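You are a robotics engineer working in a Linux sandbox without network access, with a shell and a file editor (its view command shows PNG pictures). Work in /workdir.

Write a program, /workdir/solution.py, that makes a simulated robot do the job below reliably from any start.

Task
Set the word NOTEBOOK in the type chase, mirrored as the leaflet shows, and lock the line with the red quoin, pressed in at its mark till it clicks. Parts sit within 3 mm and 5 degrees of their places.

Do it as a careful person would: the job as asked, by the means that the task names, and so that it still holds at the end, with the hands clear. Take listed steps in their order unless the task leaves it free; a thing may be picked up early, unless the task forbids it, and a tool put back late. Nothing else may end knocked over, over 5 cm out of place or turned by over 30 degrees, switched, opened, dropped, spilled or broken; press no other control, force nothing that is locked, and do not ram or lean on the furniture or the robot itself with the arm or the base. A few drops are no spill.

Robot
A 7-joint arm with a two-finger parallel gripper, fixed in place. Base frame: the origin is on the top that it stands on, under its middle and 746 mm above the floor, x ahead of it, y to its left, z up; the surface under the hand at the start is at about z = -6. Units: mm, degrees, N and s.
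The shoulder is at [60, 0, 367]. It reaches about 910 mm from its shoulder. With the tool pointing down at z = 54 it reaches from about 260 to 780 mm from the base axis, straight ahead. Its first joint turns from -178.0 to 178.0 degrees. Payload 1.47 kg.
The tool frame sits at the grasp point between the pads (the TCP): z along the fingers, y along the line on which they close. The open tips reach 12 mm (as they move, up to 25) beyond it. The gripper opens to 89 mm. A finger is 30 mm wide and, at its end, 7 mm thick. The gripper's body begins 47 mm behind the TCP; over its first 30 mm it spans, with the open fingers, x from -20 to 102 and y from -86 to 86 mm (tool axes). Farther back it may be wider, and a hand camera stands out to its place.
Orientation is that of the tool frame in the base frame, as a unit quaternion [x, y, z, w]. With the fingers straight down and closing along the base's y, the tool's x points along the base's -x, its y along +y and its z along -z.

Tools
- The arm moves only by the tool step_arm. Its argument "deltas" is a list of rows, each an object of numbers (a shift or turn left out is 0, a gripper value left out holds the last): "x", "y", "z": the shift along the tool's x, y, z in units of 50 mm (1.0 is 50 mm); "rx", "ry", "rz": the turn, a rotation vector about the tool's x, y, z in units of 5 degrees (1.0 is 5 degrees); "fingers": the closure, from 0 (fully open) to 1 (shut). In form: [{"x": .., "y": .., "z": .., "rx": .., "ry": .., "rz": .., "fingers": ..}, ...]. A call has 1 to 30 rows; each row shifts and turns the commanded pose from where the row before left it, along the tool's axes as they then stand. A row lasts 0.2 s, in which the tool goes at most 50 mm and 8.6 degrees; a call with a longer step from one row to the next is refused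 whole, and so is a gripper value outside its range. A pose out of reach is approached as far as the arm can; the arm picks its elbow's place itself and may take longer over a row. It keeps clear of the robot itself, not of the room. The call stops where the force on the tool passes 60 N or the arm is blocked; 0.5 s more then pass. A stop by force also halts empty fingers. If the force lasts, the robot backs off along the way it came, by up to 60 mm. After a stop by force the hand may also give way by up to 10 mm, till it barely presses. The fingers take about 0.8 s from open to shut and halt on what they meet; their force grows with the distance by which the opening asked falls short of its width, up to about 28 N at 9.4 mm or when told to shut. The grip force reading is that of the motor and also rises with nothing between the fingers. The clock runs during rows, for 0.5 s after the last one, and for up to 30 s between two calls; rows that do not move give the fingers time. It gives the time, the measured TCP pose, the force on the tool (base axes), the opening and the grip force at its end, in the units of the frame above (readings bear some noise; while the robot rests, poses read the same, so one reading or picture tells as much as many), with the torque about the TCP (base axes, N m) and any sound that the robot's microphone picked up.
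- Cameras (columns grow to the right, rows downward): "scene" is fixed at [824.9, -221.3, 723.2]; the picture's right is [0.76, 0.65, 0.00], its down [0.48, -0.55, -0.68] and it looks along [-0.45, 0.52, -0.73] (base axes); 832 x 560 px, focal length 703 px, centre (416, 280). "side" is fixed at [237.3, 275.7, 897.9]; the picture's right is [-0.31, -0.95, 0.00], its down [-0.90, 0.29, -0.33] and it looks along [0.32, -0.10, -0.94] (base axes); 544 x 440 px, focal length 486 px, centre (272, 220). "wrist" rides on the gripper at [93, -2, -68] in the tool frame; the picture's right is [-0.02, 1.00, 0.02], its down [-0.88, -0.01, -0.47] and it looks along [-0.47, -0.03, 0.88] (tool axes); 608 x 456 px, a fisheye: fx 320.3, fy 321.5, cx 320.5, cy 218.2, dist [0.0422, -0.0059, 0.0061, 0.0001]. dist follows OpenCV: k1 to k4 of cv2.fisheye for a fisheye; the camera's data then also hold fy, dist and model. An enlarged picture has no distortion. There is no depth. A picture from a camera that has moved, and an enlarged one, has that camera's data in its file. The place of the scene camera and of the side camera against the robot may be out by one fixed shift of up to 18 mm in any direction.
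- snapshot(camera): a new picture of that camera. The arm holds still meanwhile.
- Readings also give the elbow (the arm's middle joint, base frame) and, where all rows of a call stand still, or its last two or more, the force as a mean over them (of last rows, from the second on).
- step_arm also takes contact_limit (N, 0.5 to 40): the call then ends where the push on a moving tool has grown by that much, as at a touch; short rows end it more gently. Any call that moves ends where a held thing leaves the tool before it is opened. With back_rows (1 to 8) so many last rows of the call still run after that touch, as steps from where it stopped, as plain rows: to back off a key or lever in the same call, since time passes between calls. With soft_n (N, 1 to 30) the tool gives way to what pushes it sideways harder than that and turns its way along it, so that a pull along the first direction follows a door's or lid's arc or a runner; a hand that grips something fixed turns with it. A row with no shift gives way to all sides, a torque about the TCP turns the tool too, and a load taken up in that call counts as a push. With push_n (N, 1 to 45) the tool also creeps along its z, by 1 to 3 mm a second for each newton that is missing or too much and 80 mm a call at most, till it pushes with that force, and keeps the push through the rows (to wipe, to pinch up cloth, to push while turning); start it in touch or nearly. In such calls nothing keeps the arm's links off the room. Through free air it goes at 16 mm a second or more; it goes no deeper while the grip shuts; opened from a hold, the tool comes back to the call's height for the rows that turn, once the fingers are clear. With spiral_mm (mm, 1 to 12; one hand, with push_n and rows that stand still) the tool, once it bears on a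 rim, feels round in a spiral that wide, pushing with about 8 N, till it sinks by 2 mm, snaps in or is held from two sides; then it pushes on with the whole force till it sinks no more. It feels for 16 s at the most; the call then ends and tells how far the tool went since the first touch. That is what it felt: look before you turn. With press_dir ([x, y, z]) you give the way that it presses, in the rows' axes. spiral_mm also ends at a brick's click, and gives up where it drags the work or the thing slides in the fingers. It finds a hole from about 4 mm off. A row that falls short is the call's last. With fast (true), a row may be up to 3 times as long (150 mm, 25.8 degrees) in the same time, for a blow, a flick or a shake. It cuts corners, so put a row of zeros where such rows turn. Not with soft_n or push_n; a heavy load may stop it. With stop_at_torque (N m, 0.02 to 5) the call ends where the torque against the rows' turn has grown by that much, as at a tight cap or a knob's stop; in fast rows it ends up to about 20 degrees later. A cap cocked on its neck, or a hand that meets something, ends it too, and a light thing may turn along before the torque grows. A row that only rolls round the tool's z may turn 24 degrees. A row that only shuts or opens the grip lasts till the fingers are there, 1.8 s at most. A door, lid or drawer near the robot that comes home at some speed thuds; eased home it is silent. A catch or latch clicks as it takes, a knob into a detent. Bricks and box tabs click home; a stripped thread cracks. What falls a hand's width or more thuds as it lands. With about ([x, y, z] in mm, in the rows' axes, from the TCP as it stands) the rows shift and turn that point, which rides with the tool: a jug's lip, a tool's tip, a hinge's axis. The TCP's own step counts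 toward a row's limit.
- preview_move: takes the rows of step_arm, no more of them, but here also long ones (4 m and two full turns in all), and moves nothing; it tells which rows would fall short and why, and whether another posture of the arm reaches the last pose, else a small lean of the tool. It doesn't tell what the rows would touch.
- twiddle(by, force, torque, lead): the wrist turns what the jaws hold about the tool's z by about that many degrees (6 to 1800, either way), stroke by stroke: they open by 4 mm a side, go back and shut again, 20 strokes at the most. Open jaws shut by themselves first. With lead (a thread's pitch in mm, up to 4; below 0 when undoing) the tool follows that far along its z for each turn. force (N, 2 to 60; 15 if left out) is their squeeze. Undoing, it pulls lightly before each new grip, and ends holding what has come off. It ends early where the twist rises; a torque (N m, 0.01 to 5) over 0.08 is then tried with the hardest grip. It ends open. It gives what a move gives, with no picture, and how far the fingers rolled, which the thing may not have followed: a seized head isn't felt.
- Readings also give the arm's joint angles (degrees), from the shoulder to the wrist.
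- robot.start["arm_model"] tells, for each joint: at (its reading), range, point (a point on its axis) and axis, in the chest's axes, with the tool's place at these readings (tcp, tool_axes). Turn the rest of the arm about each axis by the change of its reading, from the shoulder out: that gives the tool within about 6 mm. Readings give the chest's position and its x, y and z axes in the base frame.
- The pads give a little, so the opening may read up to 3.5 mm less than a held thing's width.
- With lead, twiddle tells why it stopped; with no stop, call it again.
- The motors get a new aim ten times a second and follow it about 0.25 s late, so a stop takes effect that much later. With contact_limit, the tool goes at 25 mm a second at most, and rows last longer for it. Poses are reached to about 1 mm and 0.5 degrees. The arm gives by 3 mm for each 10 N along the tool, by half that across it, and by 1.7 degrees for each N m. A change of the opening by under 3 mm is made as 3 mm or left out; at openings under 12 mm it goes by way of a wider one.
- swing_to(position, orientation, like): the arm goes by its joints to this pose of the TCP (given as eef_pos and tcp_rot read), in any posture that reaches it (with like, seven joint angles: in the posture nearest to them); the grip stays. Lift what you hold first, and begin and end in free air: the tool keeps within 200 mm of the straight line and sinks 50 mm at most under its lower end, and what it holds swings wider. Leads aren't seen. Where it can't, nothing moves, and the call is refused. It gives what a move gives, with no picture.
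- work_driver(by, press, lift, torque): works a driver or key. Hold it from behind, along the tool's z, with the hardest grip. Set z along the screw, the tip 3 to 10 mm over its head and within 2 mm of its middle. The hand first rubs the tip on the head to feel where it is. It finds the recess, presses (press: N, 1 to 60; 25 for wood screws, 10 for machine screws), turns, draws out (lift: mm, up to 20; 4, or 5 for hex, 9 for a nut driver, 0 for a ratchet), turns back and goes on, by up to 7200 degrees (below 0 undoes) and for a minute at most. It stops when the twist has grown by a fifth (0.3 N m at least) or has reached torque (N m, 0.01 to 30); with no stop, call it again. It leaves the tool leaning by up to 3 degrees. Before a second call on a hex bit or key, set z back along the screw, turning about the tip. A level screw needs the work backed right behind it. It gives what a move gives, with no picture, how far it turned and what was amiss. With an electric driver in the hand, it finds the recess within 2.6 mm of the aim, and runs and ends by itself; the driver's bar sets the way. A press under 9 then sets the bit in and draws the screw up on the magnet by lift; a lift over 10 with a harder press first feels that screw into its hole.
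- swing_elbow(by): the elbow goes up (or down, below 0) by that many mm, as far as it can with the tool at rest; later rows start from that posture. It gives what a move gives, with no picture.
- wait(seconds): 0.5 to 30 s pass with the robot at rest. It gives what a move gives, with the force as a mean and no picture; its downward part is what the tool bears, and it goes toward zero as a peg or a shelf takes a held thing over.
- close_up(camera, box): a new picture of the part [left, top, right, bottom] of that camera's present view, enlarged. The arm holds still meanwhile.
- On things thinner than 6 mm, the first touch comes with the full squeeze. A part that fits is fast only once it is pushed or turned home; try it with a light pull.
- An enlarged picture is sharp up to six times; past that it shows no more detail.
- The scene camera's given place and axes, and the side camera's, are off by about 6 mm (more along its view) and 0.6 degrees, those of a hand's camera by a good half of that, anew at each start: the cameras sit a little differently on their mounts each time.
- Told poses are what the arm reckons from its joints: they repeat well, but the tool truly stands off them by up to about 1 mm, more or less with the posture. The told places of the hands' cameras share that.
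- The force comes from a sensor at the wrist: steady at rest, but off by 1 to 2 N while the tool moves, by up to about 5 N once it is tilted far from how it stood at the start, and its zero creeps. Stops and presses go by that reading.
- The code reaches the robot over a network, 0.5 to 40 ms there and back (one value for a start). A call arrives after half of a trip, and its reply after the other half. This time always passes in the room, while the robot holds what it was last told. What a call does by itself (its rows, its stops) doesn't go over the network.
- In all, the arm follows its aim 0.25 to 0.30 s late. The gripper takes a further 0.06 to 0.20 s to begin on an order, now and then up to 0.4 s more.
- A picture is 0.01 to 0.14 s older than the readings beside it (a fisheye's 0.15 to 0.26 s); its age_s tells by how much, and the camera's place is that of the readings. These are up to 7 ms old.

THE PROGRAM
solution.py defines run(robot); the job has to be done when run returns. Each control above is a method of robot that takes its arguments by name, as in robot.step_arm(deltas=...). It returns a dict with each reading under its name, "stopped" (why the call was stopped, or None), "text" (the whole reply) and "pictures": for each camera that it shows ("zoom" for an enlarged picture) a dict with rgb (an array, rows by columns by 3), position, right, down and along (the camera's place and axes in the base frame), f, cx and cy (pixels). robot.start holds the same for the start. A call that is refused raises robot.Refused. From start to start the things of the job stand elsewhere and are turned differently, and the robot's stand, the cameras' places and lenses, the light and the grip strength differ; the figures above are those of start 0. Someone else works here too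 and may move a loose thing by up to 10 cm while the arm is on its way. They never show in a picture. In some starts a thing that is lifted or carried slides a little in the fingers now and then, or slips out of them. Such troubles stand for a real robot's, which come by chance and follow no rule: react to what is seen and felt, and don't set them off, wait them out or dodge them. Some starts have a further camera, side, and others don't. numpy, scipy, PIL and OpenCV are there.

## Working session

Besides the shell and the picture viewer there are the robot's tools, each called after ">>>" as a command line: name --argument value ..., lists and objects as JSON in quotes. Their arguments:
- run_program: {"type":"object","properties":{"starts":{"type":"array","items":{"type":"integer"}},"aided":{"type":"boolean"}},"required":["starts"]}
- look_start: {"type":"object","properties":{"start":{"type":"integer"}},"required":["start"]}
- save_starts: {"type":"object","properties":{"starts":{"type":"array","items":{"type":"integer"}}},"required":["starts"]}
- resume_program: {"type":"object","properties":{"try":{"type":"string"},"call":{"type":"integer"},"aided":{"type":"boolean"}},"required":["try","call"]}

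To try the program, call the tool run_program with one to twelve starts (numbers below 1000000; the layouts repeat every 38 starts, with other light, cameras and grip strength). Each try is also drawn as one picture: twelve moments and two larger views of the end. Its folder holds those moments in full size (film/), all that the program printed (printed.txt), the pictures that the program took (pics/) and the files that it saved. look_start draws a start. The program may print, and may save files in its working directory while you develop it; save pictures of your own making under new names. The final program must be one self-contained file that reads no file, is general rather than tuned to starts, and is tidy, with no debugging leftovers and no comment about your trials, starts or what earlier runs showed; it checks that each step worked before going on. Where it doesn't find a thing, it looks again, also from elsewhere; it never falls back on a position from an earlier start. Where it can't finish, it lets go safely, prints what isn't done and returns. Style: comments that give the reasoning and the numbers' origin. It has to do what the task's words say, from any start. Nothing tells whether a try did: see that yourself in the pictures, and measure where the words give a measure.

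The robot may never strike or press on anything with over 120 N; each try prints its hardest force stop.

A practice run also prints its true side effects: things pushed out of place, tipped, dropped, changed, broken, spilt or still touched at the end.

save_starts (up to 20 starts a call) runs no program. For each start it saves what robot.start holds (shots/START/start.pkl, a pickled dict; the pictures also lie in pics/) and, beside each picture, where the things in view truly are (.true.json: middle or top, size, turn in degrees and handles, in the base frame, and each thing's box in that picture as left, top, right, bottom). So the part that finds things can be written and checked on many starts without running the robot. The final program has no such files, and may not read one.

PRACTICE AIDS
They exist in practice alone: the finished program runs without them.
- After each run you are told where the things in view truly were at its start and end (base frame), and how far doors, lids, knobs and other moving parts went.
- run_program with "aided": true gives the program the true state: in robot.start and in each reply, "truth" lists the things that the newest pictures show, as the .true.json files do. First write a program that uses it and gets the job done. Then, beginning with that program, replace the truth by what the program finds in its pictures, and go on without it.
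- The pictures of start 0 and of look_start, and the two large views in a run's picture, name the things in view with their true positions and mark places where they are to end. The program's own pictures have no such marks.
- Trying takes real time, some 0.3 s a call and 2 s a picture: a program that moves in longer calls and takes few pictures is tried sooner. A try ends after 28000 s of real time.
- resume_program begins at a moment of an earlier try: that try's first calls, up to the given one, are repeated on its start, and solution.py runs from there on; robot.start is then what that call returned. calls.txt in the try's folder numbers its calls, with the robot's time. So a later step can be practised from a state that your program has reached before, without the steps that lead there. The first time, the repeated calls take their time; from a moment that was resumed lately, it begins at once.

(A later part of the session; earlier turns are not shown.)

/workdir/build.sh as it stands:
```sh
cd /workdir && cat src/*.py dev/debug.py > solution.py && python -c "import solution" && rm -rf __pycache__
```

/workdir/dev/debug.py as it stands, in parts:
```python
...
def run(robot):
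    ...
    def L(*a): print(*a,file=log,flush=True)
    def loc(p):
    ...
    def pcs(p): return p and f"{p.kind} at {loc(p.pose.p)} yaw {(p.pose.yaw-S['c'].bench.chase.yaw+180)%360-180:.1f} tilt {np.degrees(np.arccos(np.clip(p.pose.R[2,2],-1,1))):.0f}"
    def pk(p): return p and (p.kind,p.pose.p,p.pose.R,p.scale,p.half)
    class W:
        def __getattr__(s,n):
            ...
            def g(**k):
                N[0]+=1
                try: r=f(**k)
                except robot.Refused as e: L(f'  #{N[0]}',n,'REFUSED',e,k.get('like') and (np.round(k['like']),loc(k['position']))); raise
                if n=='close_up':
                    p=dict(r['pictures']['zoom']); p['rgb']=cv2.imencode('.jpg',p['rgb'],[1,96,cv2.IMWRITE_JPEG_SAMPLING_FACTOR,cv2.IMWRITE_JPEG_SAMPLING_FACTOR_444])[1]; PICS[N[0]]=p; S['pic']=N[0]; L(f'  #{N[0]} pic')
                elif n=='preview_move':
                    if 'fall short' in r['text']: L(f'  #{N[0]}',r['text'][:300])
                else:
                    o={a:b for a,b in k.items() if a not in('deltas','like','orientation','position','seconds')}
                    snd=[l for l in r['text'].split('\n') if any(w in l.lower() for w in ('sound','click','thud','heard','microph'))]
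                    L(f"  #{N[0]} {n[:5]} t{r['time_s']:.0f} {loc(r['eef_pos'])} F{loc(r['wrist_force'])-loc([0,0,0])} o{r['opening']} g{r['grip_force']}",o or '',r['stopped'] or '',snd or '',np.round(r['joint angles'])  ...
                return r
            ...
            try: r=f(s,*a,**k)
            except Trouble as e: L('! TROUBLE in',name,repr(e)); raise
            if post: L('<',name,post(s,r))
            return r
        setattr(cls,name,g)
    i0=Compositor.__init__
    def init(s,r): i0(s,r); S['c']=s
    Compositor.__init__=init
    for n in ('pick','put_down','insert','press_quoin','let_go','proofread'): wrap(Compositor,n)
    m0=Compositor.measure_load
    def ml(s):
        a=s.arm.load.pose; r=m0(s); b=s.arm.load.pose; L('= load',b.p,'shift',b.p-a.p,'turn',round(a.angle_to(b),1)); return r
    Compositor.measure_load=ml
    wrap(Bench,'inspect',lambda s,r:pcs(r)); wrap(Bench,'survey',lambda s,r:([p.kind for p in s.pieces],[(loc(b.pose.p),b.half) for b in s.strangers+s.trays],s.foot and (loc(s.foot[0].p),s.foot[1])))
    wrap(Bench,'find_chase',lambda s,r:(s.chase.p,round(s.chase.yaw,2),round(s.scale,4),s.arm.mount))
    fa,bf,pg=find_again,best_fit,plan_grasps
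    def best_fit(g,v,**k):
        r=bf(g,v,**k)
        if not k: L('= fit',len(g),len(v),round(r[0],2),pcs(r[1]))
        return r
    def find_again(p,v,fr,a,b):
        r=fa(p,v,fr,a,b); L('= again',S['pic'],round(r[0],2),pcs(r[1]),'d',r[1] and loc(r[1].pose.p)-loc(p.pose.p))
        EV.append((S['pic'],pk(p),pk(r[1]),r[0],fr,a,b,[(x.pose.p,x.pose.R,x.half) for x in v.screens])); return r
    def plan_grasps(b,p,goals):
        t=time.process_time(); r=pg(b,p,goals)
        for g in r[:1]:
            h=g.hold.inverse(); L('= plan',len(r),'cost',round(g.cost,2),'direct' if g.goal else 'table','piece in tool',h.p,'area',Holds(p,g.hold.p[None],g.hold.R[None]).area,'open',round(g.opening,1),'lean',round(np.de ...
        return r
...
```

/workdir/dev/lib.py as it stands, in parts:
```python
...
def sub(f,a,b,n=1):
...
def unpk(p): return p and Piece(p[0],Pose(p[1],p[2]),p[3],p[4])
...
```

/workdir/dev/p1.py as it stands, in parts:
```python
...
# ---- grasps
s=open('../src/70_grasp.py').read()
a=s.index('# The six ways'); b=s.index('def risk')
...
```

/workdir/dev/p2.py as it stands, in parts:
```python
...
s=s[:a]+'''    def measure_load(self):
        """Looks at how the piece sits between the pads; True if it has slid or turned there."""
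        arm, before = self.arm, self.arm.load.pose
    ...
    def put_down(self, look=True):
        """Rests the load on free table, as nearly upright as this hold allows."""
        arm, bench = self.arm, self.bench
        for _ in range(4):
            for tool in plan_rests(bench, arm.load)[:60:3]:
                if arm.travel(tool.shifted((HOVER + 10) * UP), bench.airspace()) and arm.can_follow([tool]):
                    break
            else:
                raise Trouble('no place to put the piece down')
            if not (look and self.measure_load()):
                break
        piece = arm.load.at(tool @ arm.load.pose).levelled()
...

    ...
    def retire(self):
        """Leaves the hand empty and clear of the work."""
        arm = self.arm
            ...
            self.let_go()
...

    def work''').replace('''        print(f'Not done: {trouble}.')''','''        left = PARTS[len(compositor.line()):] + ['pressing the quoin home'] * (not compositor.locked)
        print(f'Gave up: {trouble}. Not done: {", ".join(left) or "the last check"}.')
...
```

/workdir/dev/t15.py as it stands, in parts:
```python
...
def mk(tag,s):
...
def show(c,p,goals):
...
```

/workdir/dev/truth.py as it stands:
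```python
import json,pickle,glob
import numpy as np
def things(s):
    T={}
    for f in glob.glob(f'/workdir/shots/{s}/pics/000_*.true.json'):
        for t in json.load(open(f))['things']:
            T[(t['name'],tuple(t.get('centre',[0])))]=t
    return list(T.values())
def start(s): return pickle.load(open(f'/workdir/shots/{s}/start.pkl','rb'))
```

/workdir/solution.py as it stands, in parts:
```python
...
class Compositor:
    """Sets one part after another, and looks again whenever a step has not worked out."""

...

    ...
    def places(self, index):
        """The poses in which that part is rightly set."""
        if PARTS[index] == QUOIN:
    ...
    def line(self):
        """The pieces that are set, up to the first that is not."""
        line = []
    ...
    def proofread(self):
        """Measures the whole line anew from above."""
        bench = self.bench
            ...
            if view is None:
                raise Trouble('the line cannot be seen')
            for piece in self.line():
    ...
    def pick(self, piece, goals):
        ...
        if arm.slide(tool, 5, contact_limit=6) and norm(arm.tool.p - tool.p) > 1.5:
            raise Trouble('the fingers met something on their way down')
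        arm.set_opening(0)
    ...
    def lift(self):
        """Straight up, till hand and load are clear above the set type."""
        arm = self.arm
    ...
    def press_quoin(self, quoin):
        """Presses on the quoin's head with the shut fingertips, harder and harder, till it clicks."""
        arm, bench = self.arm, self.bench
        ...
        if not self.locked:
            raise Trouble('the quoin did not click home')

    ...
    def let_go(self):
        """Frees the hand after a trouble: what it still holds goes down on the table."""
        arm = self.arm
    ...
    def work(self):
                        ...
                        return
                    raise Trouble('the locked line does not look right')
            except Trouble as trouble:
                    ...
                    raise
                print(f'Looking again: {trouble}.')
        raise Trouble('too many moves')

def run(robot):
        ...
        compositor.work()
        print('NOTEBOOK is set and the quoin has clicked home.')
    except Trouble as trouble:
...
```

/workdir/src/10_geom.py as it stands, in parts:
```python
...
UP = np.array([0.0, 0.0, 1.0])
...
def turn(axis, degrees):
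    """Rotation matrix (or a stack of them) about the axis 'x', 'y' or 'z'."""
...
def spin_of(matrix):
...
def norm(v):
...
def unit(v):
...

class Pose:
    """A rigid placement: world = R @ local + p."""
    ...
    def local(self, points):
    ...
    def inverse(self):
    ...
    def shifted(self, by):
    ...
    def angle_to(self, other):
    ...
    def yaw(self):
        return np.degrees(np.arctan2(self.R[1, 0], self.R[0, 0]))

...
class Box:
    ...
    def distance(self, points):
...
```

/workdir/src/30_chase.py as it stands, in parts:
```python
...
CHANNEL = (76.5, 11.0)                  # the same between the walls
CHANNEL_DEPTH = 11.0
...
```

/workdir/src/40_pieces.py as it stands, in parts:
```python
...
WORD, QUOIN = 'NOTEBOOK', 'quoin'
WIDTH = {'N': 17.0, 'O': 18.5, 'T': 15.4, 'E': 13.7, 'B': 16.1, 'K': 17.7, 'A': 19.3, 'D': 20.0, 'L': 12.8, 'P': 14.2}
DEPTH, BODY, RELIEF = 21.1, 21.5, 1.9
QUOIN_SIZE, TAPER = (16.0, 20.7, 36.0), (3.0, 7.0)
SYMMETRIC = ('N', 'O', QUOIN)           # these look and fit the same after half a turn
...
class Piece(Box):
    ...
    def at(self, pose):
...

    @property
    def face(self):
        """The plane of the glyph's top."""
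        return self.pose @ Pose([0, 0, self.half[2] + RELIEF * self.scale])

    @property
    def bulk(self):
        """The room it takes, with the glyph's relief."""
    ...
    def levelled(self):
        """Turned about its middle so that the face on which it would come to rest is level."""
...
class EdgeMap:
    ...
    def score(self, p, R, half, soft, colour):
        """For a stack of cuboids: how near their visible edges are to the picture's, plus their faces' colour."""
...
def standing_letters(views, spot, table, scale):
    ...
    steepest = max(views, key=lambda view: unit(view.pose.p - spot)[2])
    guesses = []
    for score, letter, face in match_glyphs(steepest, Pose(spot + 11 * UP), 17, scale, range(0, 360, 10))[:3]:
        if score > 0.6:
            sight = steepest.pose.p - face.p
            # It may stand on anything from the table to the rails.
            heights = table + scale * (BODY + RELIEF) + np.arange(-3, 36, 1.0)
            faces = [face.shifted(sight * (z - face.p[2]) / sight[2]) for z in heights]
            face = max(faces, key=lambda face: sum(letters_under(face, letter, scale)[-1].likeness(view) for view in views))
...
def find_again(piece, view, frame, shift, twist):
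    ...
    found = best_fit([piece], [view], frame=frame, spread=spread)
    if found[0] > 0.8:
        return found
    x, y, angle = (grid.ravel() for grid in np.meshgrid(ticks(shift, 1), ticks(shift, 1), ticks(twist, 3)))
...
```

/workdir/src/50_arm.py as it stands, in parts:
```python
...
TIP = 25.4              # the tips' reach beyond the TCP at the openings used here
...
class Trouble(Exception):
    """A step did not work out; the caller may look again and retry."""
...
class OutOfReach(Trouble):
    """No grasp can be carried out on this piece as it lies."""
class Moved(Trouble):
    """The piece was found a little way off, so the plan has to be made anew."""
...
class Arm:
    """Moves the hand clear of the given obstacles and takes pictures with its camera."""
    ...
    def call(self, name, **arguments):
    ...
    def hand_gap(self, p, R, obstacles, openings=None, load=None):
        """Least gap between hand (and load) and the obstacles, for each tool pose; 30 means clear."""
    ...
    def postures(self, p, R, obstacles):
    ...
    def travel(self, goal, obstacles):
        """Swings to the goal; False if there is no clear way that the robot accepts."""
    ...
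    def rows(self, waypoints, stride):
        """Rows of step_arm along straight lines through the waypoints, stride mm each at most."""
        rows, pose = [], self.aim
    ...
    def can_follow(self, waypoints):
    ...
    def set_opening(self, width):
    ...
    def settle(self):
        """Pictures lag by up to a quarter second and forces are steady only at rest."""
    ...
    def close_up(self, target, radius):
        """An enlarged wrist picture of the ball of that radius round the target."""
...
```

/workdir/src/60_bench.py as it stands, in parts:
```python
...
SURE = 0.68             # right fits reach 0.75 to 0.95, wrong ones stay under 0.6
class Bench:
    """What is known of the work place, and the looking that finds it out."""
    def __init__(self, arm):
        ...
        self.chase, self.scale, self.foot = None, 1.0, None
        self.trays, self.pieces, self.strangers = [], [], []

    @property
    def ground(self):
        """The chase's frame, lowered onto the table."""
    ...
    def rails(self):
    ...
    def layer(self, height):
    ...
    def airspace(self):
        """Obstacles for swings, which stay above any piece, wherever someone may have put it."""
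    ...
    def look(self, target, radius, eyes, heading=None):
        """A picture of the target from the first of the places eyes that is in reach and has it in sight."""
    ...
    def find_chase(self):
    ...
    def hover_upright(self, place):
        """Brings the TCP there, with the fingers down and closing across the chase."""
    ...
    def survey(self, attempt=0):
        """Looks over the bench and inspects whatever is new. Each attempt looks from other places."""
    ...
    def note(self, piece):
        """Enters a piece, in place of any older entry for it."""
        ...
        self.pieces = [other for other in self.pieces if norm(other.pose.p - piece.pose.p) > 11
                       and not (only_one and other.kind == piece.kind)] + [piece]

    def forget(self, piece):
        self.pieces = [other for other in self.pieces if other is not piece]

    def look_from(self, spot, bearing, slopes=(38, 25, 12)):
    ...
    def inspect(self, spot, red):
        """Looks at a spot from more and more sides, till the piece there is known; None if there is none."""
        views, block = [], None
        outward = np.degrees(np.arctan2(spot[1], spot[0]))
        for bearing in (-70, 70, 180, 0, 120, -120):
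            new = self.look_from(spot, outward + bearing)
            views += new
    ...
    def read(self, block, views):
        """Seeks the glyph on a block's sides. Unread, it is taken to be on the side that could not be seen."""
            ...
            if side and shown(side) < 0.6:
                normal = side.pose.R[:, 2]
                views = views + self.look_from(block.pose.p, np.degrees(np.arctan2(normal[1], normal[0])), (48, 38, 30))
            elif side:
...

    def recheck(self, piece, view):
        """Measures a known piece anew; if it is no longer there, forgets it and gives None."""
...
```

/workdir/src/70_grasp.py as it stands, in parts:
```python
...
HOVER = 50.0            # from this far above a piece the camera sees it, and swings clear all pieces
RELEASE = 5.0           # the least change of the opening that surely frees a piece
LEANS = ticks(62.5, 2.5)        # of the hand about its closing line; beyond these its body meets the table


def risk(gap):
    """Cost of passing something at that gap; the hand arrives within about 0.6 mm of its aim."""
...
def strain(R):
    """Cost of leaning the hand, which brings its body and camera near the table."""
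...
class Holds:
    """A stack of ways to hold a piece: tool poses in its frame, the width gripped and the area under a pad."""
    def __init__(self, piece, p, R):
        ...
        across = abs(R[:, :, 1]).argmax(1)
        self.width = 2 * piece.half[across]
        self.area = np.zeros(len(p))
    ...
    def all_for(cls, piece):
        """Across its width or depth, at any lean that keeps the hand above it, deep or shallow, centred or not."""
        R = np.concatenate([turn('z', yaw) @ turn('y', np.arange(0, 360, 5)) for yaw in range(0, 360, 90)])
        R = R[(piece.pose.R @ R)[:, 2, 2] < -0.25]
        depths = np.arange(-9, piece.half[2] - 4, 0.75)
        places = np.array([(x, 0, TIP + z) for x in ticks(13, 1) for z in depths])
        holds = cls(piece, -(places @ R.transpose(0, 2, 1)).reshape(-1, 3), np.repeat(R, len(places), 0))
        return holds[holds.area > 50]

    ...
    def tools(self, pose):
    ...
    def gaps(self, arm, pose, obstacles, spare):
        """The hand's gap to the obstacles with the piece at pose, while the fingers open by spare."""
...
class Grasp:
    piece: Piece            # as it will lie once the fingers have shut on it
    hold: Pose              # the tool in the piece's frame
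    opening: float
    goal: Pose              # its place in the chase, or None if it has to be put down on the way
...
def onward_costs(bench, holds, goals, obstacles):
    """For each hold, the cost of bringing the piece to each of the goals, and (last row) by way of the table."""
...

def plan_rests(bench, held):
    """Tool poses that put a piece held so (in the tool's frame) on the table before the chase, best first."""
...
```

```bash
cd /workdir/dev && cat > p4.py <<'E'
from lib import *
sub('40','''    if found[0] > 0.8:
        return found''','''    if found[0] > 0.78:
        return found''')
sub('40','''    guesses = []
    for _ in range(6):
        i = score.argmax()
        guesses.append(piece.at(Pose(p[i], R[i])))
        score[(norm(p - p[i]) < 3) & (abs(angle - angle[i]) < 10)] = 0
    return max(found, best_fit(guesses, [view], frame=frame, spread=spread), key=lambda fit: fit[0])
''','''    fits = [found]
    for _ in range(8):
        i = (score - abs(angle) / 500).argmax()
        fits.append(best_fit([piece.at(Pose(p[i], R[i]))], [view], frame=frame, spread=spread))
        score[(norm(p - p[i]) < 3) & (abs(angle - angle[i]) < 10)] = 0
    # In one picture a cuboid turned toward the eye can look much like one turned away: a large turn needs better proof.
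    return max(fits, key=lambda fit: fit[0] - piece.pose.angle_to(fit[1].pose) / 150)
''')
sub('70','''        self.width = 2 * piece.half[across]''','''        self.width = 2 * piece.bulk.half[across]''')
sub('70','''        """Across its width or depth, at any lean that keeps the hand above it, deep or shallow, centred or not."""
        R = np.concatenate([turn('z', yaw) @ turn('y', np.arange(0, 360, 5)) for yaw in range(0, 360, 90)])
''','''        """Across any two faces, at any lean that keeps the hand above it, deep or shallow, centred or not."""
        sides = [*turn('z', [0, 90, 180, 270]), *turn('x', [90, 270])]
        R = np.concatenate([side @ turn('y', np.arange(0, 360, 5)) for side in sides])
''')
sub('70','''        holds = cls(piece, -(places @ R.transpose(0, 2, 1)).reshape(-1, 3), np.repeat(R, len(places), 0))
''','''        middle = abs(R[:, None, :, 1]) * piece.pose.local(piece.bulk.pose.p)
        holds = cls(piece, (middle - places @ R.transpose(0, 2, 1)).reshape(-1, 3), np.repeat(R, len(places), 0))
''')
s=open('../src/70_grasp.py').read()
a=s.index('def plan_grasps'); b=s.index('def plan_rests')
s=s[:a]+'''def plan_grasps(bench, piece, goals, skew):
    """Workable grasps, best first, with the hand turned by skew degrees from square to the piece."""
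    arm, obstacles = bench.arm, bench.obstacles(but=piece)
    pose = Pose(piece.pose.p, turn('z', skew) @ piece.pose.R)
    holds = Holds.all_for(piece.at(pose))
    diagonal = 2 * piece.half.max() * np.sin(np.radians(abs(skew)))
    tight = risk(holds.gaps(arm, pose, obstacles, diagonal + RELEASE) - 0.3) + 0.2
    holds, tight = holds[np.isfinite(tight)], tight[np.isfinite(tight)]
    if not len(tight):
        return []
    roomy = risk(holds.gaps(arm, pose, obstacles, diagonal + ROOMY) - 0.3)
    opening = holds.width + diagonal + np.where(roomy < tight, ROOMY, RELEASE)
    off_centre = abs((holds.p * holds.R[:, :, 0]).sum(1)) / 300
    costs = np.minimum(tight, roomy) + off_centre + strain(pose.R @ holds.R) + onward_costs(bench, holds, goals, obstacles)
    lean = np.unique(holds.R.round(3).reshape(-1, 9), axis=0, return_inverse=True)[1].ravel()
    grasps = []
    for goal, cost in zip([*goals, None], costs):
        order = np.argsort(cost)[:np.isfinite(cost).sum()]
        best = order[np.unique(lean[order], return_index=True)[1]]      # the best hold at each lean
        if len(best):
            total = cost[best] + 0.1 * arm.postures(*holds[best].tools(pose), obstacles)[1]
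            total += 0.1 * arm.postures(*holds[best].tools(goal), obstacles)[1] if goal else 0.1
            grasps += [Grasp(pose, Pose(holds.p[i], holds.R[i]), opening[i], goal, each)
                       for i, each in zip(best, total) if np.isfinite(each)]
    return sorted(grasps, key=lambda grasp: grasp.cost)


'''+s[b:]
s=s.replace('''    piece: Piece            # as it will lie once the fingers have shut on it
    hold: Pose              # the tool in the piece's frame
''','''    square: Pose            # the piece's pose if it were square to the pads, as it mostly is
    hold: Pose              # the tool in that frame
''').replace('''RELEASE = 5.0           # the least change of the opening that surely frees a piece
''','''RELEASE = 5.0           # the least change of the opening that surely frees a piece
ROOMY = 11.0            # the same where there is room to spare
''')
open('../src/70_grasp.py','w').write(s)

sub('60','''        self.trays, self.pieces, self.strangers = [], [], []
''','''        self.trays, self.pieces, self.strangers = [], [], []
        self.homes = {}         # where each letter that the word doesn't need stood at first
''')
sub('60','''                       and not (only_one and other.kind == piece.kind)] + [piece]
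''','''                       and not (only_one and other.kind == piece.kind)] + [piece]
        if piece.kind in WIDTH and piece.kind not in WORD and piece.upright:
            self.homes.setdefault(piece.kind, piece.pose)
''')
sub('40','''    @property
    def footing(self):''','''    @property
    def upright(self):
        return self.pose.R[2, 2] > np.cos(np.radians(8))

    @property
    def footing(self):''')
E
python3 p4.py; cat > ../src/80_job.py <<'E'
# ------------------------------------------------------------------ the job

PARTS = [*WORD, QUOIN]      # in the leaflet's order: from the far end of the chase toward the red mark


def sits(piece, place):
    """Within the 3 mm and 5 degrees allowed, less the error of measuring; the quoin may stand proud till pressed."""
    slack = [2.5, 2, 9 if piece.kind == QUOIN else 2]
    return (abs(place.local(piece.pose.p)) < slack).all() and place.angle_to(piece.pose) < 4.5


def span(load):
    """The width of a piece, given in the tool's frame, between the pads."""
    return 2 * abs(load.pose.R[1]) @ load.bulk.half


class Compositor:
    """Sets one part after another, and looks again whenever a step has not worked out."""

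    def __init__(self, robot):
        self.arm = Arm(robot)
        self.bench = Bench(self.arm)
        self.locked = False

    # -------------------------------------------------------------- the line

    def places(self, index):
        """The poses in which that part is rightly set."""
        if PARTS[index] == QUOIN:
            x, height = -sum(map(WIDTH.get, WORD)) / 2, QUOIN_SIZE[2]       # the middle of the gap that is left
        else:
            x, height = CHANNEL[0] - sum(map(WIDTH.get, WORD[:index])) - WIDTH[WORD[index]] / 2, BODY
        place = self.bench.chase @ Pose(self.bench.scale * np.array([x, 0, height / 2 - CHANNEL_DEPTH]))
        return [place @ Pose(R=turn('z', yaw)) for yaw in ((0, 180) if PARTS[index] in SYMMETRIC else (0,))]

    def line(self):
        """The pieces that are set, up to the first that is not."""
        line = []
        for index, kind in enumerate(PARTS):
            line += [piece for piece in self.bench.pieces
                     if piece.kind == kind and any(sits(piece, place) for place in self.places(index))][:1]
            if len(line) == index:
                break
        return line

    def proofread(self):
        """Measures the whole line anew from above."""
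        bench = self.bench
        if self.line():
            view = bench.look(bench.chase.p, 95, [bench.chase([x, y, 215]) for x in (0, -50, 50) for y in (-50, -100)])
            if view is None:
                raise Trouble('the line cannot be seen')
            for piece in self.line():
                bench.recheck(piece, view)

    def upset_spares(self):
        """Spare letters that were tipped, or twisted where they stand, as by a piece that fell on them."""
        homes = self.bench.homes
        return [piece for piece in self.bench.pieces if piece.kind in homes and (
            not piece.upright or norm(piece.pose.p - homes[piece.kind].p) < 20 < piece.pose.angle_to(homes[piece.kind]))]

    def check_spares(self):
        bench = self.bench
        for piece in [piece for piece in bench.pieces if piece.kind in bench.homes]:
            for view in bench.look_from(piece.pose.p, bearing_of(piece.pose.p), (25, 12, 38)):
                if bench.recheck(piece, view) is None:
                    bench.find_near(piece)

    # -------------------------------------------------------------- picking and placing

    def approach(self, piece, goals):
        """Brings the hand over the piece for the best grasp that can be carried out; gives it and the way up."""
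        arm, bench = self.arm, self.bench
        for skew in (0, 12, -12, 24, -24):      # held by two edges, it can at least be brought into the open
            for grasp in plan_grasps(bench, piece, [] if skew else goals, skew)[:24]:
                tool = grasp.square @ grasp.hold
                way = unit(UP - tool.R[:, 1] * tool.R[2, 1])        # up, but along the pads
                if arm.travel(tool.shifted(HOVER * way), bench.airspace()) and arm.can_follow([tool]):
                    return grasp, way
        raise OutOfReach(f'no way to grip {piece.name}')

    def pick(self, piece, goals):
        """Takes the piece up; gives that one of the goals which this hold can reach, or None."""
        arm, bench = self.arm, self.bench
        grasp, way = self.approach(piece, goals)
        arm.set_opening(grasp.opening)
        seen = bench.recheck(piece, arm.close_up(piece.pose.p, 38))
        if seen is None:
            raise Trouble(f'{piece.name} is not where it was')
        if norm(seen.pose.p - piece.pose.p) > 2 or seen.pose.angle_to(piece.pose) > 4:
            raise Moved()
        tool = seen.pose @ piece.pose.inverse() @ grasp.square @ grasp.hold
        bench.forget(seen)
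        arm.slide(tool.shifted(38 * way))
        if arm.slide(tool, 5, contact_limit=6) and norm(arm.tool.p - tool.p) > 1.5:
            raise Trouble('the fingers met something on their way down')
        arm.set_opening(0)
        # Fingers that came askew may or may not have turned it square. The pads give by up to 3.5 mm.
        load = min(piece.at(grasp.hold.inverse()), piece.at(tool.inverse() @ seen.pose),
                   key=lambda load: abs(span(load) - 1 - arm.opening))
        if not -4 < arm.opening - span(load) < 2:
            arm.set_opening(grasp.opening)
            raise Trouble(f'the fingers did not shut squarely on {piece.name}')
        arm.load = load
        self.lift()
        return grasp.goal

    def lift(self):
        """Straight up, till hand and load are clear above the set type."""
        arm = self.arm
        height = arm.hand_gap(arm.aim.p[None], arm.aim.R[None], [self.bench.layer(40)], load=arm.load)[0]
        if height < 22 and arm.slide(arm.aim.shifted((22 - height) * UP), 12) and arm.load:
            raise Trouble(f'{arm.load.name} left the fingers')

    def measure_load(self):
        """Looks at how the piece sits between the pads; True if it has slid or turned there."""
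        arm, before = self.arm, self.arm.load.pose
        view = arm.close_up(arm.tool(before.p), 36)
        if arm.opening < 8:
            raise Trouble(f'{arm.load.name} left the fingers')
        sure, seen = find_again(arm.load.at(arm.tool @ before), view, arm.tool.R @ turn('x', 90), 14, 36)
        if sure < SURE - 0.1:
            raise Trouble(f'{arm.load.name} cannot be made out in the fingers')
        pose = arm.tool.inverse() @ seen.pose
        # The flat pads allow only a slide along them and a turn about their normal.
        slide, swivel = (pose.p - before.p) * [1, 0, 1], spin_of(pose.R @ before.R.T)[1]
        arm.load = arm.load.at(Pose(before.p + slide, turn('y', swivel) @ before.R))
        return abs(swivel) > 4 or norm(slide) > 1.5

    def release(self, piece, spare):
        """Lets go of the load, which should then rest as piece does; gives it as it is seen."""
        arm, bench = self.arm, self.bench
        arm.set_opening(span(arm.load) + spare)
        arm.load = None
        bench.note(piece)
        arm.slide(arm.aim.shifted(HOVER * UP), 12)
        seen = bench.recheck(piece, arm.close_up(piece.pose.p, 38))
        return seen if seen and seen.kind else bench.find_near(seen or piece)

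    def put_down(self, look=True):
        """Rests the load on free table, as nearly upright as this hold allows."""
        arm, bench = self.arm, self.bench
        for _ in range(4):
            for tool in plan_rests(bench, arm.load)[:60:3]:
                if arm.travel(tool.shifted((HOVER + 10) * UP), bench.airspace()) and arm.can_follow([tool]):
                    break
            else:
                raise Trouble(f'no place to put {arm.load.name} down')
            if not (look and self.measure_load()):
                break
        piece = arm.load.at(tool @ arm.load.pose).levelled()
        piece.pose.p[2] = bench.ground.p[2] + abs(piece.pose.R[2]) @ piece.half
        arm.slide(tool.shifted(40 * UP))
        if arm.slide(tool.shifted(3 * UP), 5, contact_limit=6) and arm.tool.p[2] > tool.p[2] + 8:
            raise Trouble(f'{piece.name} did not get down to the table')
        arm.slide(tool.shifted(-4 * UP), 1, contact_limit=3)
        self.release(piece, ROOMY)

    def insert(self, place):
        """Lowers the load into its place and pushes a letter up to the line; False if the hold won't do."""
        arm, bench, kind = self.arm, self.bench, self.arm.load.kind
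        along, across, _ = bench.chase.R.T
        if not arm.travel((place @ arm.load.pose.inverse()).shifted(42 * UP), bench.airspace()):
            return False
        self.measure_load()
        tool = place @ arm.load.pose.inverse()
        gap = arm.hand_gap(tool.p[None], tool.R[None], bench.obstacles(), (arm.opening, arm.opening + RELEASE))[0]
        if gap < -0.3 or not arm.can_follow([tool.shifted(28 * UP), tool]):
            return False
        lead = 3 if kind in WORD else 0         # a letter goes down clear of its neighbour
        arm.slide(tool.shifted(28 * UP - lead * along))
        for aside in (0, 1, -1):
            entry = tool.shifted(aside * across - lead * along)
            if not arm.slide(entry.shifted((CHANNEL_DEPTH + 4) * UP), 4, contact_limit=8):
                arm.slide(entry.shifted(-2 * UP), 1.3, contact_limit=6)
            arm.settle()
            proud = arm.tool.p[2] - tool.p[2]
            # Stopped this far under the rails' top, it is inside; it may have slid in the fingers on the way.
            if proud < CHANNEL_DEPTH - 4:
                break
            arm.slide(arm.aim.shifted(5 * UP))
        else:
            raise Trouble(f'{kind} does not go down into its place')
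        if lead:
            arm.slide(tool.shifted(1.5 * along + aside * across + (proud + 0.3) * UP), 0.8, contact_limit=4)
        seen = self.release(arm.load.at(place.shifted(proud * UP) if kind == QUOIN else place), RELEASE)
        if not sits(seen, place):
            raise Trouble(f'{kind} does not sit in its place')
        return True

    def press_quoin(self, quoin):
        """Presses on the quoin's head with the shut fingertips, harder and harder, till it clicks."""
        arm, bench, home = self.arm, self.bench, self.places(len(WORD))[0]
        tool = bench.hover_upright(quoin.pose(quoin.half * UP) + (TIP + 25) * UP).shifted(-25 * UP)
        arm.set_opening(0)
        arm.slide(tool.shifted(5 * UP), 5, contact_limit=6)
        arm.slide(tool.shifted(-10 * UP), 1, contact_limit=4)
        for force in (10, 20, 30, 38, 45, 45):      # push fits take up to 42 N
            arm.call('step_arm', deltas=[{}] * 6, push_n=force)
            if arm.clicked:
                break
        arm.aim = arm.tool
        proud = arm.tool.p[2] - TIP - quoin.half[2] - home.p[2]
        arm.slide(tool.shifted(30 * UP))
        bench.note(quoin.at(Pose([*quoin.pose.p[:2], home.p[2] + max(proud, 0)], quoin.pose.R)))
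        self.locked = arm.clicked and proud < 2
        if not self.locked:
            raise Trouble('the quoin did not click home')

    # -------------------------------------------------------------- the sequence

    def advance(self, kind, goals):
        """Makes one move toward bringing a piece of that kind to one of the goals."""
        bench, line = self.bench, self.line()
        loose = sorted((piece for piece in bench.pieces if piece not in line),
                       key=lambda piece: norm(piece.pose.p - bench.chase.p))
        on_chase = [piece for piece in loose if bench.rails.distance(piece.pose.p - 20 * UP) < 3]
        wanted = [piece for piece in loose if piece.kind == kind]
        choice = on_chase or wanted + [piece for piece in loose if piece.kind is None]
        if not choice:
            raise Trouble(f'{kind} was not found')
        # Failing those, another part of the job may be in the hand's way.
        beside = [piece for piece in loose if piece.kind in PARTS and 0 < norm(piece.pose.p - choice[0].pose.p) < 60]
        for piece in choice + beside:
            try:
                place = self.pick(piece, goals if piece in wanted else [])
            except OutOfReach:
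                continue
            except Moved:
                return
            self.arm.clicked = False
            if place is None or not self.insert(place):
                self.put_down()
            elif len(self.line()) == len(WORD):
                self.proofread()        # once the quoin is in, no letter can be mended
            return
        bench.forget(choice[0])
        raise Trouble(f'no way to grip {choice[0].name}')

    def let_go(self):
        """Frees the hand after a trouble: what it still holds goes down on the table."""
        arm = self.arm
        if arm.load:
            arm.set_opening(0)
            if arm.opening < 8:
                arm.load = None
        self.lift()
        if arm.load:
            try:
                self.measure_load()
            except Trouble:
                self.put_down(look=False)
            else:
                self.put_down()

    def retire(self):
        """Leaves the hand empty and clear of the work."""
        arm = self.arm
        with contextlib.suppress(Trouble):
            self.let_go()
        if arm.load:        # with no better place for it, it goes straight down till it touches
            arm.slide(arm.aim.shifted((self.bench.ground.p - arm.aim.p) * UP), 3, contact_limit=3)
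            arm.set_opening(arm.opening + RELEASE)
            arm.load = None
            self.lift()

    def step(self):
        """Does the next thing that is needed; True once all is done and checked."""
        line = self.line()
        if len(line) < len(PARTS):
            self.locked = False
            self.advance(PARTS[len(line)], self.places(len(line)))
        elif not self.locked:
            self.press_quoin(line[-1])
        elif upset := self.upset_spares():
            self.advance(upset[0].kind, [self.bench.homes[upset[0].kind]])
        else:
            self.check_spares()
            self.proofread()
            if len(self.line()) < len(PARTS):
                raise Trouble('the locked line does not look right')
            return not self.upset_spares()
        return False

    def work(self):
        troubles, unsure = 0, True
        self.bench.find_chase()
        for _ in range(60):     # nine parts of up to three moves each, and as many again for mishaps
            try:
                if unsure:
                    self.let_go()
                    self.proofread()
                    self.bench.survey(troubles)
                    unsure = False
                if self.step():
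                    return
            except Trouble as trouble:
                troubles, unsure = troubles + 1, True
                if troubles > 12:
                    raise
                print(f'Looking again: {trouble}.')
        raise Trouble('too many moves')


def run(robot):
    compositor = Compositor(robot)
    try:
        compositor.work()
        print('NOTEBOOK is set and the quoin has clicked home.')
    except Trouble as trouble:
        left = PARTS[len(compositor.line()):] + ['pressing the quoin home'] * (not compositor.locked)
        print(f'Gave up: {trouble}. Not done: {", ".join(left) or "putting a spare letter back"}.')
        compositor.retire()
E
python3 - <<'E'
from lib import *
sub('40','''    @property
    def face(self):''','''    @property
    def name(self):
        return self.kind or 'a block'

    @property
    def face(self):''')
sub('10','''class Pose:''','''def bearing_of(v):
    return np.degrees(np.arctan2(v[1], v[0]))


class Pose:''')
sub('10','return np.degrees(np.arctan2(self.R[1, 0], self.R[0, 0]))','return bearing_of(self.R[:, 0])')
sub('60','''        outward = np.degrees(np.arctan2(spot[1], spot[0]))
        for bearing in (-70, 70, 180, 0, 120, -120):
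            new = self.look_from(spot, outward + bearing)''','''        for bearing in (-70, 70, 180, 0, 120, -120):
            new = self.look_from(spot, bearing_of(spot) + bearing)''')
sub('60','''                normal = side.pose.R[:, 2]
                views = views + self.look_from(block.pose.p, np.degrees(np.arctan2(normal[1], normal[0])), (48, 38, 30))''','''                views = views + self.look_from(block.pose.p, bearing_of(side.pose.R[:, 2]), (48, 38, 30))''')
sub('60','''    def recheck(self''','''    def find_near(self, piece):
        """Inspects the place of a piece afresh, and gives what is there."""
        self.forget(piece)
        seen = self.inspect(piece.pose.p, piece.kind == QUOIN)
        if seen is None:
            raise Trouble(f'{piece.name} is not where it should be')
        self.note(seen)
        return seen

    def recheck(self''')
s=open('debug.py').read()
s=s.replace("def plan_grasps(b,p,goals):\n        t=time.process_time(); r=pg(b,p,goals)","def plan_grasps(b,p,goals,sk):\n        t=time.process_time(); r=pg(b,p,goals,sk)").replace("g.piece.pose.R","g.square.R").replace("round(g.piece.pose.angle_to(p.pose))","abs(sk)")
s=s.replace("S['pic']=N[0]; L(f'  #{N[0]} pic')","S['pic']=N[0]; L(f'  #{N[0]} pic'); S['truth']=p['truth']=r.get('truth')")
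s=s.replace("    def pk(p):","""    def tr(p):
        T=[t for t in S.get('truth') or [] if 'centre' in t]
        if not T or not p: return ''
        t=min(T,key=lambda t:norm(p.bulk.pose.p-t['centre']))
        return f"TRUE {t['name'].split()[1]} err {loc(p.bulk.pose.p)-loc(t['centre'])} tilt {t.get('tilt')}"
    def pk(p):""").replace("round(r[0],2),pcs(r[1]))","round(r[0],2),pcs(r[1]),tr(r[1]))").replace("loc(r[1].pose.p)-loc(p.pose.p))","loc(r[1].pose.p)-loc(p.pose.p),tr(r[1]))").replace("'let_go','proofread')","'let_go','proofread','check_spares')")
open('debug.py','w').write(s)
E
sed -i 's/plan_grasps(b,p,goals)/plan_grasps(b,p,goals,0)/; s/g.piece.pose.R/g.square.R/' t15.py; cat > t18.py <<'E'
from t15 import *
c,b,D=mk('014_start1',1); e=[e for e in D['ev'] if e[0]==364][0]; p=unpk(e[2]); b.note(p); show(c,p,c.places(7))
for g in plan_grasps(b,p,[],0)[:30:3]: t=g.square@g.hold; print(round(g.cost,2),g.hold.R[:,1].round(),t.R[:,2].round(2),c.arm.hand_gap(t.p[None]+50*UP,t.R[None],b.airspace(),(30,30)))
E
python3 t18.py
```

```text
K [ 0. -1.  0.] 23 cost 5.33 False area [201.61] open 34.4 lean 30 2.0 | 170 [  16. -176.   11.] lean 28 tilt 2 [-0. -1.  0.] 0.1
5.33 [0. 0. 1.] [-0.49  0.09 -0.87] [17.87]
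5.4 [0. 0. 1.] [-0.34  0.06 -0.94] [18.86]
5.51 [ 0. -0. -1.] [-0.49  0.09 -0.87] [14.65]
5.54 [0. 0. 1.] [-0.17  0.03 -0.98] [23.62]
5.68 [0. 0. 1.] [-0.09  0.02 -1.  ] [17.34]
5.8 [0. 0. 1.] [-0. -0. -1.] [15.51]
6.04 [0. 0. 1.] [-0.7   0.13 -0.71] [17.24]
6.74 [ 1. -0.  0.] [-0.14 -0.75 -0.64] [-5.44]
```

```bash
cd /workdir/dev && python3 - <<'E'
from lib import *
sub('80','''                bench.recheck(piece, view)

''','''                if bench.recheck(piece, view) is None:
                    bench.find_near(piece)

''')
s=open('../src/80_job.py').read()
a=s.index('        line = self.line()\n        if len(line) < len(PARTS):'); b=s.index('    def work(self)')
s=s[:a]+'''        line, upset = self.line(), self.upset_spares()
        if not self.locked and len(line) < len(PARTS):
            self.advance(PARTS[len(line)], self.places(len(line)))
        elif not self.locked:
            self.press_quoin(line[-1])
        elif upset:
            self.advance(upset[0].kind, [self.bench.homes[upset[0].kind]])
        else:
            self.check_spares()
            self.proofread()
            if len(self.line()) < len(PARTS):
                raise Trouble('the locked line does not look right')
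            return not self.upset_spares()
        return False

'''+s[b:]
s=s.replace('''        wanted = [piece for piece in loose if piece.kind == kind]
''','''        if self.locked:         # nothing is pulled out of a locked line
            loose, on_chase = [piece for piece in loose if piece not in on_chase], []
        wanted = [piece for piece in loose if piece.kind == kind]
''')
open('../src/80_job.py','w').write(s)
s=open('sm.py').read().replace("{k[0]}","{'?' if k=='None' else k[0]}"); open('sm.py','w').write(s)
E
cd .. && sh build.sh
```

```text
(no output)
```

>>> run_program --starts '[1,28,14,26,15,35]' --aided true

```text
start 1: the program ran to its end; ended at 674 s after 534 calls; force stops 0; side effects: none; picture: runs/015_start1/film.png
truly, at the start (base frame, mm): letter n type middle [628.0, 222.0, 5.0], turned -147.0 degrees; letter o type middle [657.0, 76.0, 15.0], turned -5.0 degrees; letter t type middle [809.0, 161.0, 5.0], turned -77.0 degrees; letter e type middle [182.0, 94.0, 15.0], turned -7.0 degrees; letter b type middle [252.0, 216.0, 5.0], turned 5.0 degrees; letter o type middle [722.0, 163.0, 5.0], turned -56.0 degrees; letter o type middle [562.0, 27.0, 10.0], turned -69.0 degrees; letter k type middle [203.0, 24.0, 4.0], turned 170.0 degrees; locking quoin middle [424.0, 177.0, 2.0], turned -175.0 degrees; leaflet middle [401.0, 348.0, 116.0], turned 2.0 degrees; letter a type middle [190.0, 157.0, 15.0], turned -7.0 degrees; letter d type middle [285.0, 146.0, 15.0], turned -7.0 degrees; letter l type middle [278.0, 83.0, 15.0], turned -7.0 degrees
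truly, at the end (base frame, mm): letter n type middle [511.0, 57.0, 27.0], turned 173.0 degrees; letter o type middle [430.0, 66.0, 27.0], turned -7.0 degrees; letter t type middle [477.0, 61.0, 27.0], turned -7.0 degrees; letter e type middle [462.0, 63.0, 27.0], turned -7.0 degrees; letter b type middle [448.0, 65.0, 27.0], turned -7.0 degrees; letter o type middle [412.0, 69.0, 27.0], turned -7.0 degrees; letter o type middle [494.0, 59.0, 27.0], turned -7.0 degrees; letter k type middle [394.0, 71.0, 27.0], turned -7.0 degrees; locking quoin middle [376.0, 73.0, 34.0], turned 174.0 degrees; letter d type middle [285.0, 146.0, 15.0], turned -7.0 degrees; letter l type middle [278.0, 83.0, 15.0], turned -7.0 degrees; leaflet middle [401.0, 348.0, 116.0], turned 2.0 degrees; letter p type middle [657.0, 38.0, 15.0], turned -7.0 degrees; letter a type middle [190.0, 157.0, 15.0], turned -7.0 degrees
Looking again: the fingers did not shut squarely on T.
NOTEBOOK is set and the quoin has clicked home.

start 28: the program ran to its end; ended at 602 s after 497 calls; force stops 0; side effects: none; picture: runs/015_start28/film.png
truly, at the start (base frame, mm): letter n type middle [530.0, 307.0, 11.0], turned -179.0 degrees; letter o type middle [620.0, 331.0, 19.0], turned 1.0 degrees; letter t type middle [668.0, 268.0, 19.0], turned 1.0 degrees; letter e type middle [180.0, 351.0, 19.0], turned 94.0 degrees; letter b type middle [142.0, 261.0, 19.0], turned -1.0 degrees; letter o type middle [668.0, 332.0, 19.0], turned 1.0 degrees; letter o type middle [457.0, 188.0, 7.0], turned 92.0 degrees; letter k type middle [275.0, 157.0, 9.0], turned -43.0 degrees; locking quoin middle [257.0, 423.0, 5.0], turned -163.0 degrees; letter l type middle [238.0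, 262.0, 20.0], turned 1.0 degrees; letter d type middle [238.0, 326.0, 18.0], turned 1.0 degrees; letter a type middle [142.0, 325.0, 19.0], turned 1.0 degrees; leaflet middle [384.0, 552.0, 124.0], turned -2.0 degrees
truly, at the end (base frame, mm): letter n type middle [475.0, 267.0, 32.0], turned -179.0 degrees; letter o type middle [457.0, 267.0, 32.0], turned 1.0 degrees; letter t type middle [440.0, 267.0, 32.0], turned 1.0 degrees; letter e type middle [425.0, 266.0, 32.0], turned 1.0 degrees; letter b type middle [409.0, 266.0, 32.0], turned 1.0 degrees; letter o type middle [391.0, 266.0, 32.0], turned 1.0 degrees; letter o type middle [372.0, 266.0, 32.0], turned -179.0 degrees; letter k type middle [353.0, 265.0, 32.0], turned 1.0 degrees; locking quoin middle [335.0, 266.0, 38.0], turned -179.0 degrees; letter l type middle [238.0, 262.0, 20.0], turned 1.0 degrees; letter d type middle [238.0, 326.0, 18.0], turned 1.0 degrees; letter a type middle [142.0, 325.0, 19.0], turned 1.0 degrees; leaflet middle [384.0, 552.0, 124.0], turned -2.0 degrees; letter p type middle [620.0, 267.0, 19.0], turned 1.0 degrees
Looking again: the fingers did not shut squarely on O.
NOTEBOOK is set and the quoin has clicked home.

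start 14: the program ran to its end; ended at 785 s after 636 calls; force stops 0; side effects: none; picture: runs/015_start14/film.png
truly, at the start (base frame, mm): letter n type middle [392.0, -483.0, 2.0], turned -81.0 degrees; letter o type middle [476.0, -539.0, 5.0], turned -31.0 degrees; letter t type middle [285.0, -662.0, 4.0], turned 122.0 degrees; letter e type middle [283.0, -118.0, 15.0], turned -83.0 degrees; letter b type middle [419.0, -140.0, 2.0], turned 95.0 degrees; letter o type middle [501.0, -664.0, 5.0], turned -110.0 degrees; letter o type middle [309.0, -520.0, 15.0], turned -101.0 degrees; letter k type middle [320.0, -161.0, 15.0], turned -86.0 degrees; locking quoin middle [428.0, -368.0, 2.0], turned -80.0 degrees; letter p type middle [338.0, -593.0, 17.0], turned -83.0 degrees; letter l type middle [294.0, -213.0, 15.0], turned -83.0 degrees; letter d type middle [358.0, -206.0, 16.0], turned -83.0 degrees
truly, at the end (base frame, mm): letter n type middle [323.0, -443.0, 26.0], turned 97.0 degrees; letter o type middle [314.0, -366.0, 26.0], turned -83.0 degrees; letter t type middle [319.0, -410.0, 26.0], turned -83.0 degrees; letter e type middle [317.0, -396.0, 26.0], turned -83.0 degrees; letter b type middle [315.0, -382.0, 26.0], turned -83.0 degrees; letter o type middle [312.0, -348.0, 26.0], turned -83.0 degrees; letter o type middle [321.0, -426.0, 26.0], turned -83.0 degrees; letter k type middle [310.0, -331.0, 26.0], turned -83.0 degrees; locking quoin middle [308.0, -314.0, 32.0], turned 97.0 degrees; letter l type middle [294.0, -213.0, 15.0], turned -83.0 degrees; letter d type middle [358.0, -206.0, 16.0], turned -83.0 degrees; letter a type middle [347.0, -110.0, 16.0], turned -83.0 degrees; leaflet middle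 [592.0, -366.0, 124.0], turned -80.0 degrees; letter p type middle [338.0, -593.0, 17.0], turned -83.0 degrees
Looking again: B is not where it should be.
Looking again: a swing ended early: the held thing left the tool; the commanded pose is now the measured one.
NOTEBOOK is set and the quoin has clicked home.

start 26: the program ran to its end; ended at 869 s after 707 calls; force stops 0; side effects: none; picture: runs/015_start26/film.png
truly, at the start (base frame, mm): letter n type middle [594.0, 263.0, 4.0], turned 147.0 degrees; letter o type middle [649.0, 327.0, 6.0], turned -160.0 degrees; letter t type middle [796.0, 199.0, 3.0], turned 122.0 degrees; letter e type middle [219.0, 159.0, 17.0], turned 4.0 degrees; letter b type middle [265.0, 288.0, 7.0], turned 172.0 degrees; letter o type middle [662.0, 412.0, 7.0], turned 88.0 degrees; letter o type middle [629.0, 215.0, 17.0], turned -52.0 degrees; letter k type middle [279.0, 103.0, 4.0], turned 103.0 degrees; locking quoin middle [526.0, 277.0, 3.0], turned -16.0 degrees
truly, at the end (base frame, mm): letter n type middle [551.0, 186.0, 30.0], turned -176.0 degrees; letter o type middle [467.0, 179.0, 29.0], turned -176.0 degrees; letter t type middle [516.0, 183.0, 29.0], turned 4.0 degrees; letter e type middle [501.0, 182.0, 29.0], turned 4.0 degrees; letter b type middle [485.0, 181.0, 29.0], turned 4.0 degrees; letter o type middle [448.0, 178.0, 29.0], turned 4.0 degrees; letter o type middle [533.0, 184.0, 29.0], turned 4.0 degrees; letter k type middle [430.0, 177.0, 29.0], turned 4.0 degrees; locking quoin middle [411.0, 175.0, 36.0], turned 4.0 degrees; letter d type middle [310.0, 230.0, 17.0], turned 4.0 degrees; letter l type middle [315.0, 166.0, 17.0], turned 4.0 degrees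; leaflet middle [412.0, 458.0, 121.0], turned 2.0 degrees; letter a type middle [214.0, 223.0, 17.0], turned 4.0 degrees; letter p type middle [693.0, 193.0, 16.0], turned 4.0 degrees
Looking again: O left the fingers.
Looking again: a swing ended early: the held thing left the tool; the commanded pose is now the measured one.
Looking again: a swing ended early: the held thing left the tool; the commanded pose is now the measured one.
Looking again: quoin was not found.
NOTEBOOK is set and the quoin has clicked home.

start 15: the program ran to its end; ended at 521 s after 414 calls; force stops 0; side effects: none; picture: runs/015_start15/film.png
truly, at the start (base frame, mm): letter n type middle [641.0, -104.0, 10.0], turned 170.0 degrees; letter o type middle [695.0, -247.0, 20.0], turned -46.0 degrees; letter t type middle [587.0, -303.0, 10.0], turned -172.0 degrees; letter e type middle [338.0, 44.0, 20.0], turned -44.0 degrees; letter b type middle [482.0, 85.0, 6.0], turned -172.0 degrees; letter o type middle [792.0, -254.0, 20.0], turned 21.0 degrees; letter o type middle [544.0, -336.0, 10.0], turned -170.0 degrees; letter k type middle [402.0, 33.0, 20.0], turned -149.0 degrees; locking quoin middle [526.0, -6.0, 6.0], turned 41.0 degrees; letter a type middle [383.0, 91.0, 20.0], turned -44.0 degrees; letter d type middle [452.0, 24.0, 19.0], turned -44.0 degrees; letter l type middle [408.0, -22.0, 20.0], turned -44.0 degrees
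truly, at the end (base frame, mm): letter n type middle [576.0, -182.0, 31.0], turned 136.0 degrees; letter o type middle [564.0, -170.0, 31.0], turned -44.0 degrees; letter t type middle [552.0, -159.0, 31.0], turned -44.0 degrees; letter e type middle [542.0, -149.0, 31.0], turned -44.0 degrees; letter b type middle [532.0, -139.0, 31.0], turned -44.0 degrees; letter o type middle [507.0, -115.0, 31.0], turned 136.0 degrees; letter o type middle [520.0, -127.0, 31.0], turned 136.0 degrees; letter k type middle [494.0, -103.0, 31.0], turned -44.0 degrees; locking quoin middle [482.0, -91.0, 37.0], turned 136.0 degrees; letter l type middle [408.0, -22.0, 20.0], turned -44.0 degrees; letter d type middle [452.0, 24.0, 19.0], turned -44.0 degrees; letter a type middle [383.0, 91.0, 20.0], turned -44.0 degrees; leaflet middle [755.0, -5.0, 140.0], turned -41.0 degrees; letter p type middle [683.0, -287.0, 21.0], turned -44.0 degrees
NOTEBOOK is set and the quoin has clicked home.

start 35: the program ran to its end; ended at 836 s after 702 calls; force stops 0; side effects: none; picture: runs/015_start35/film.png
truly, at the start (base frame, mm): letter n type middle [550.0, 209.0, 17.0], turned 63.0 degrees; letter o type middle [591.0, 219.0, 17.0], turned 11.0 degrees; letter t type middle [731.0, 111.0, 7.0], turned 156.0 degrees; letter e type middle [145.0, 179.0, 17.0], turned 2.0 degrees; letter b type middle [149.0, 285.0, 4.0], turned 159.0 degrees; letter o type middle [657.0, 212.0, 17.0], turned 22.0 degrees; letter o type middle [506.0, 45.0, 7.0], turned 176.0 degrees; letter k type middle [189.0, 194.0, 17.0], turned 0.0 degrees; locking quoin middle [440.0, 301.0, 4.0], turned 144.0 degrees; letter p type middle [619.0, 182.0, 18.0], turned -14.0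 degrees; letter l type middle [236.0, 159.0, 19.0], turned 3.0 degrees; letter d type middle [232.0, 223.0, 19.0], turned 3.0 degrees
truly, at the end (base frame, mm): letter n type middle [466.0, 174.0, 27.0], turned 3.0 degrees; letter o type middle [591.0, 219.0, 17.0], turned 11.0 degrees; letter t type middle [433.0, 172.0, 27.0], turned 3.0 degrees; letter e type middle [145.0, 179.0, 17.0], turned 2.0 degrees; letter b type middle [149.0, 285.0, 4.0], turned 159.0 degrees; letter o type middle [657.0, 212.0, 17.0], turned 22.0 degrees; letter o type middle [449.0, 174.0, 27.0], turned -177.0 degrees; letter k type middle [454.0, 2.0, 7.0], turned -60.0 degrees; locking quoin middle [440.0, 301.0, 4.0], turned 144.0 degrees; letter a type middle [136.0, 217.0, 18.0], turned 3.0 degrees; letter d type middle [232.0, 223.0, 19.0], turned 3.0 degrees; letter l type middle [236.0, 159.0, 19.0], turned 3.0 degrees; leaflet middle [363.0, 440.0, 125.0], turned 2.0 degrees
Looking again: a swing ended early: the held thing left the tool; the commanded pose is now the measured one.
Looking again: a swing ended early: the held thing left the tool; the commanded pose is now the measured one.
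Looking again: no way to grip E.
Looking again: no way to grip E.
Looking again: no way to grip E.
Looking again: no way to grip E.
Looking again: no way to grip E.
Looking again: no way to grip E.
Looking again: no way to grip E.
Looking again: no way to grip E.
Looking again: no way to grip E.
Looking again: no way to grip E.
Gave up: no way to grip E. Not done: E, B, O, O, K, quoin, pressing the quoin home.
```

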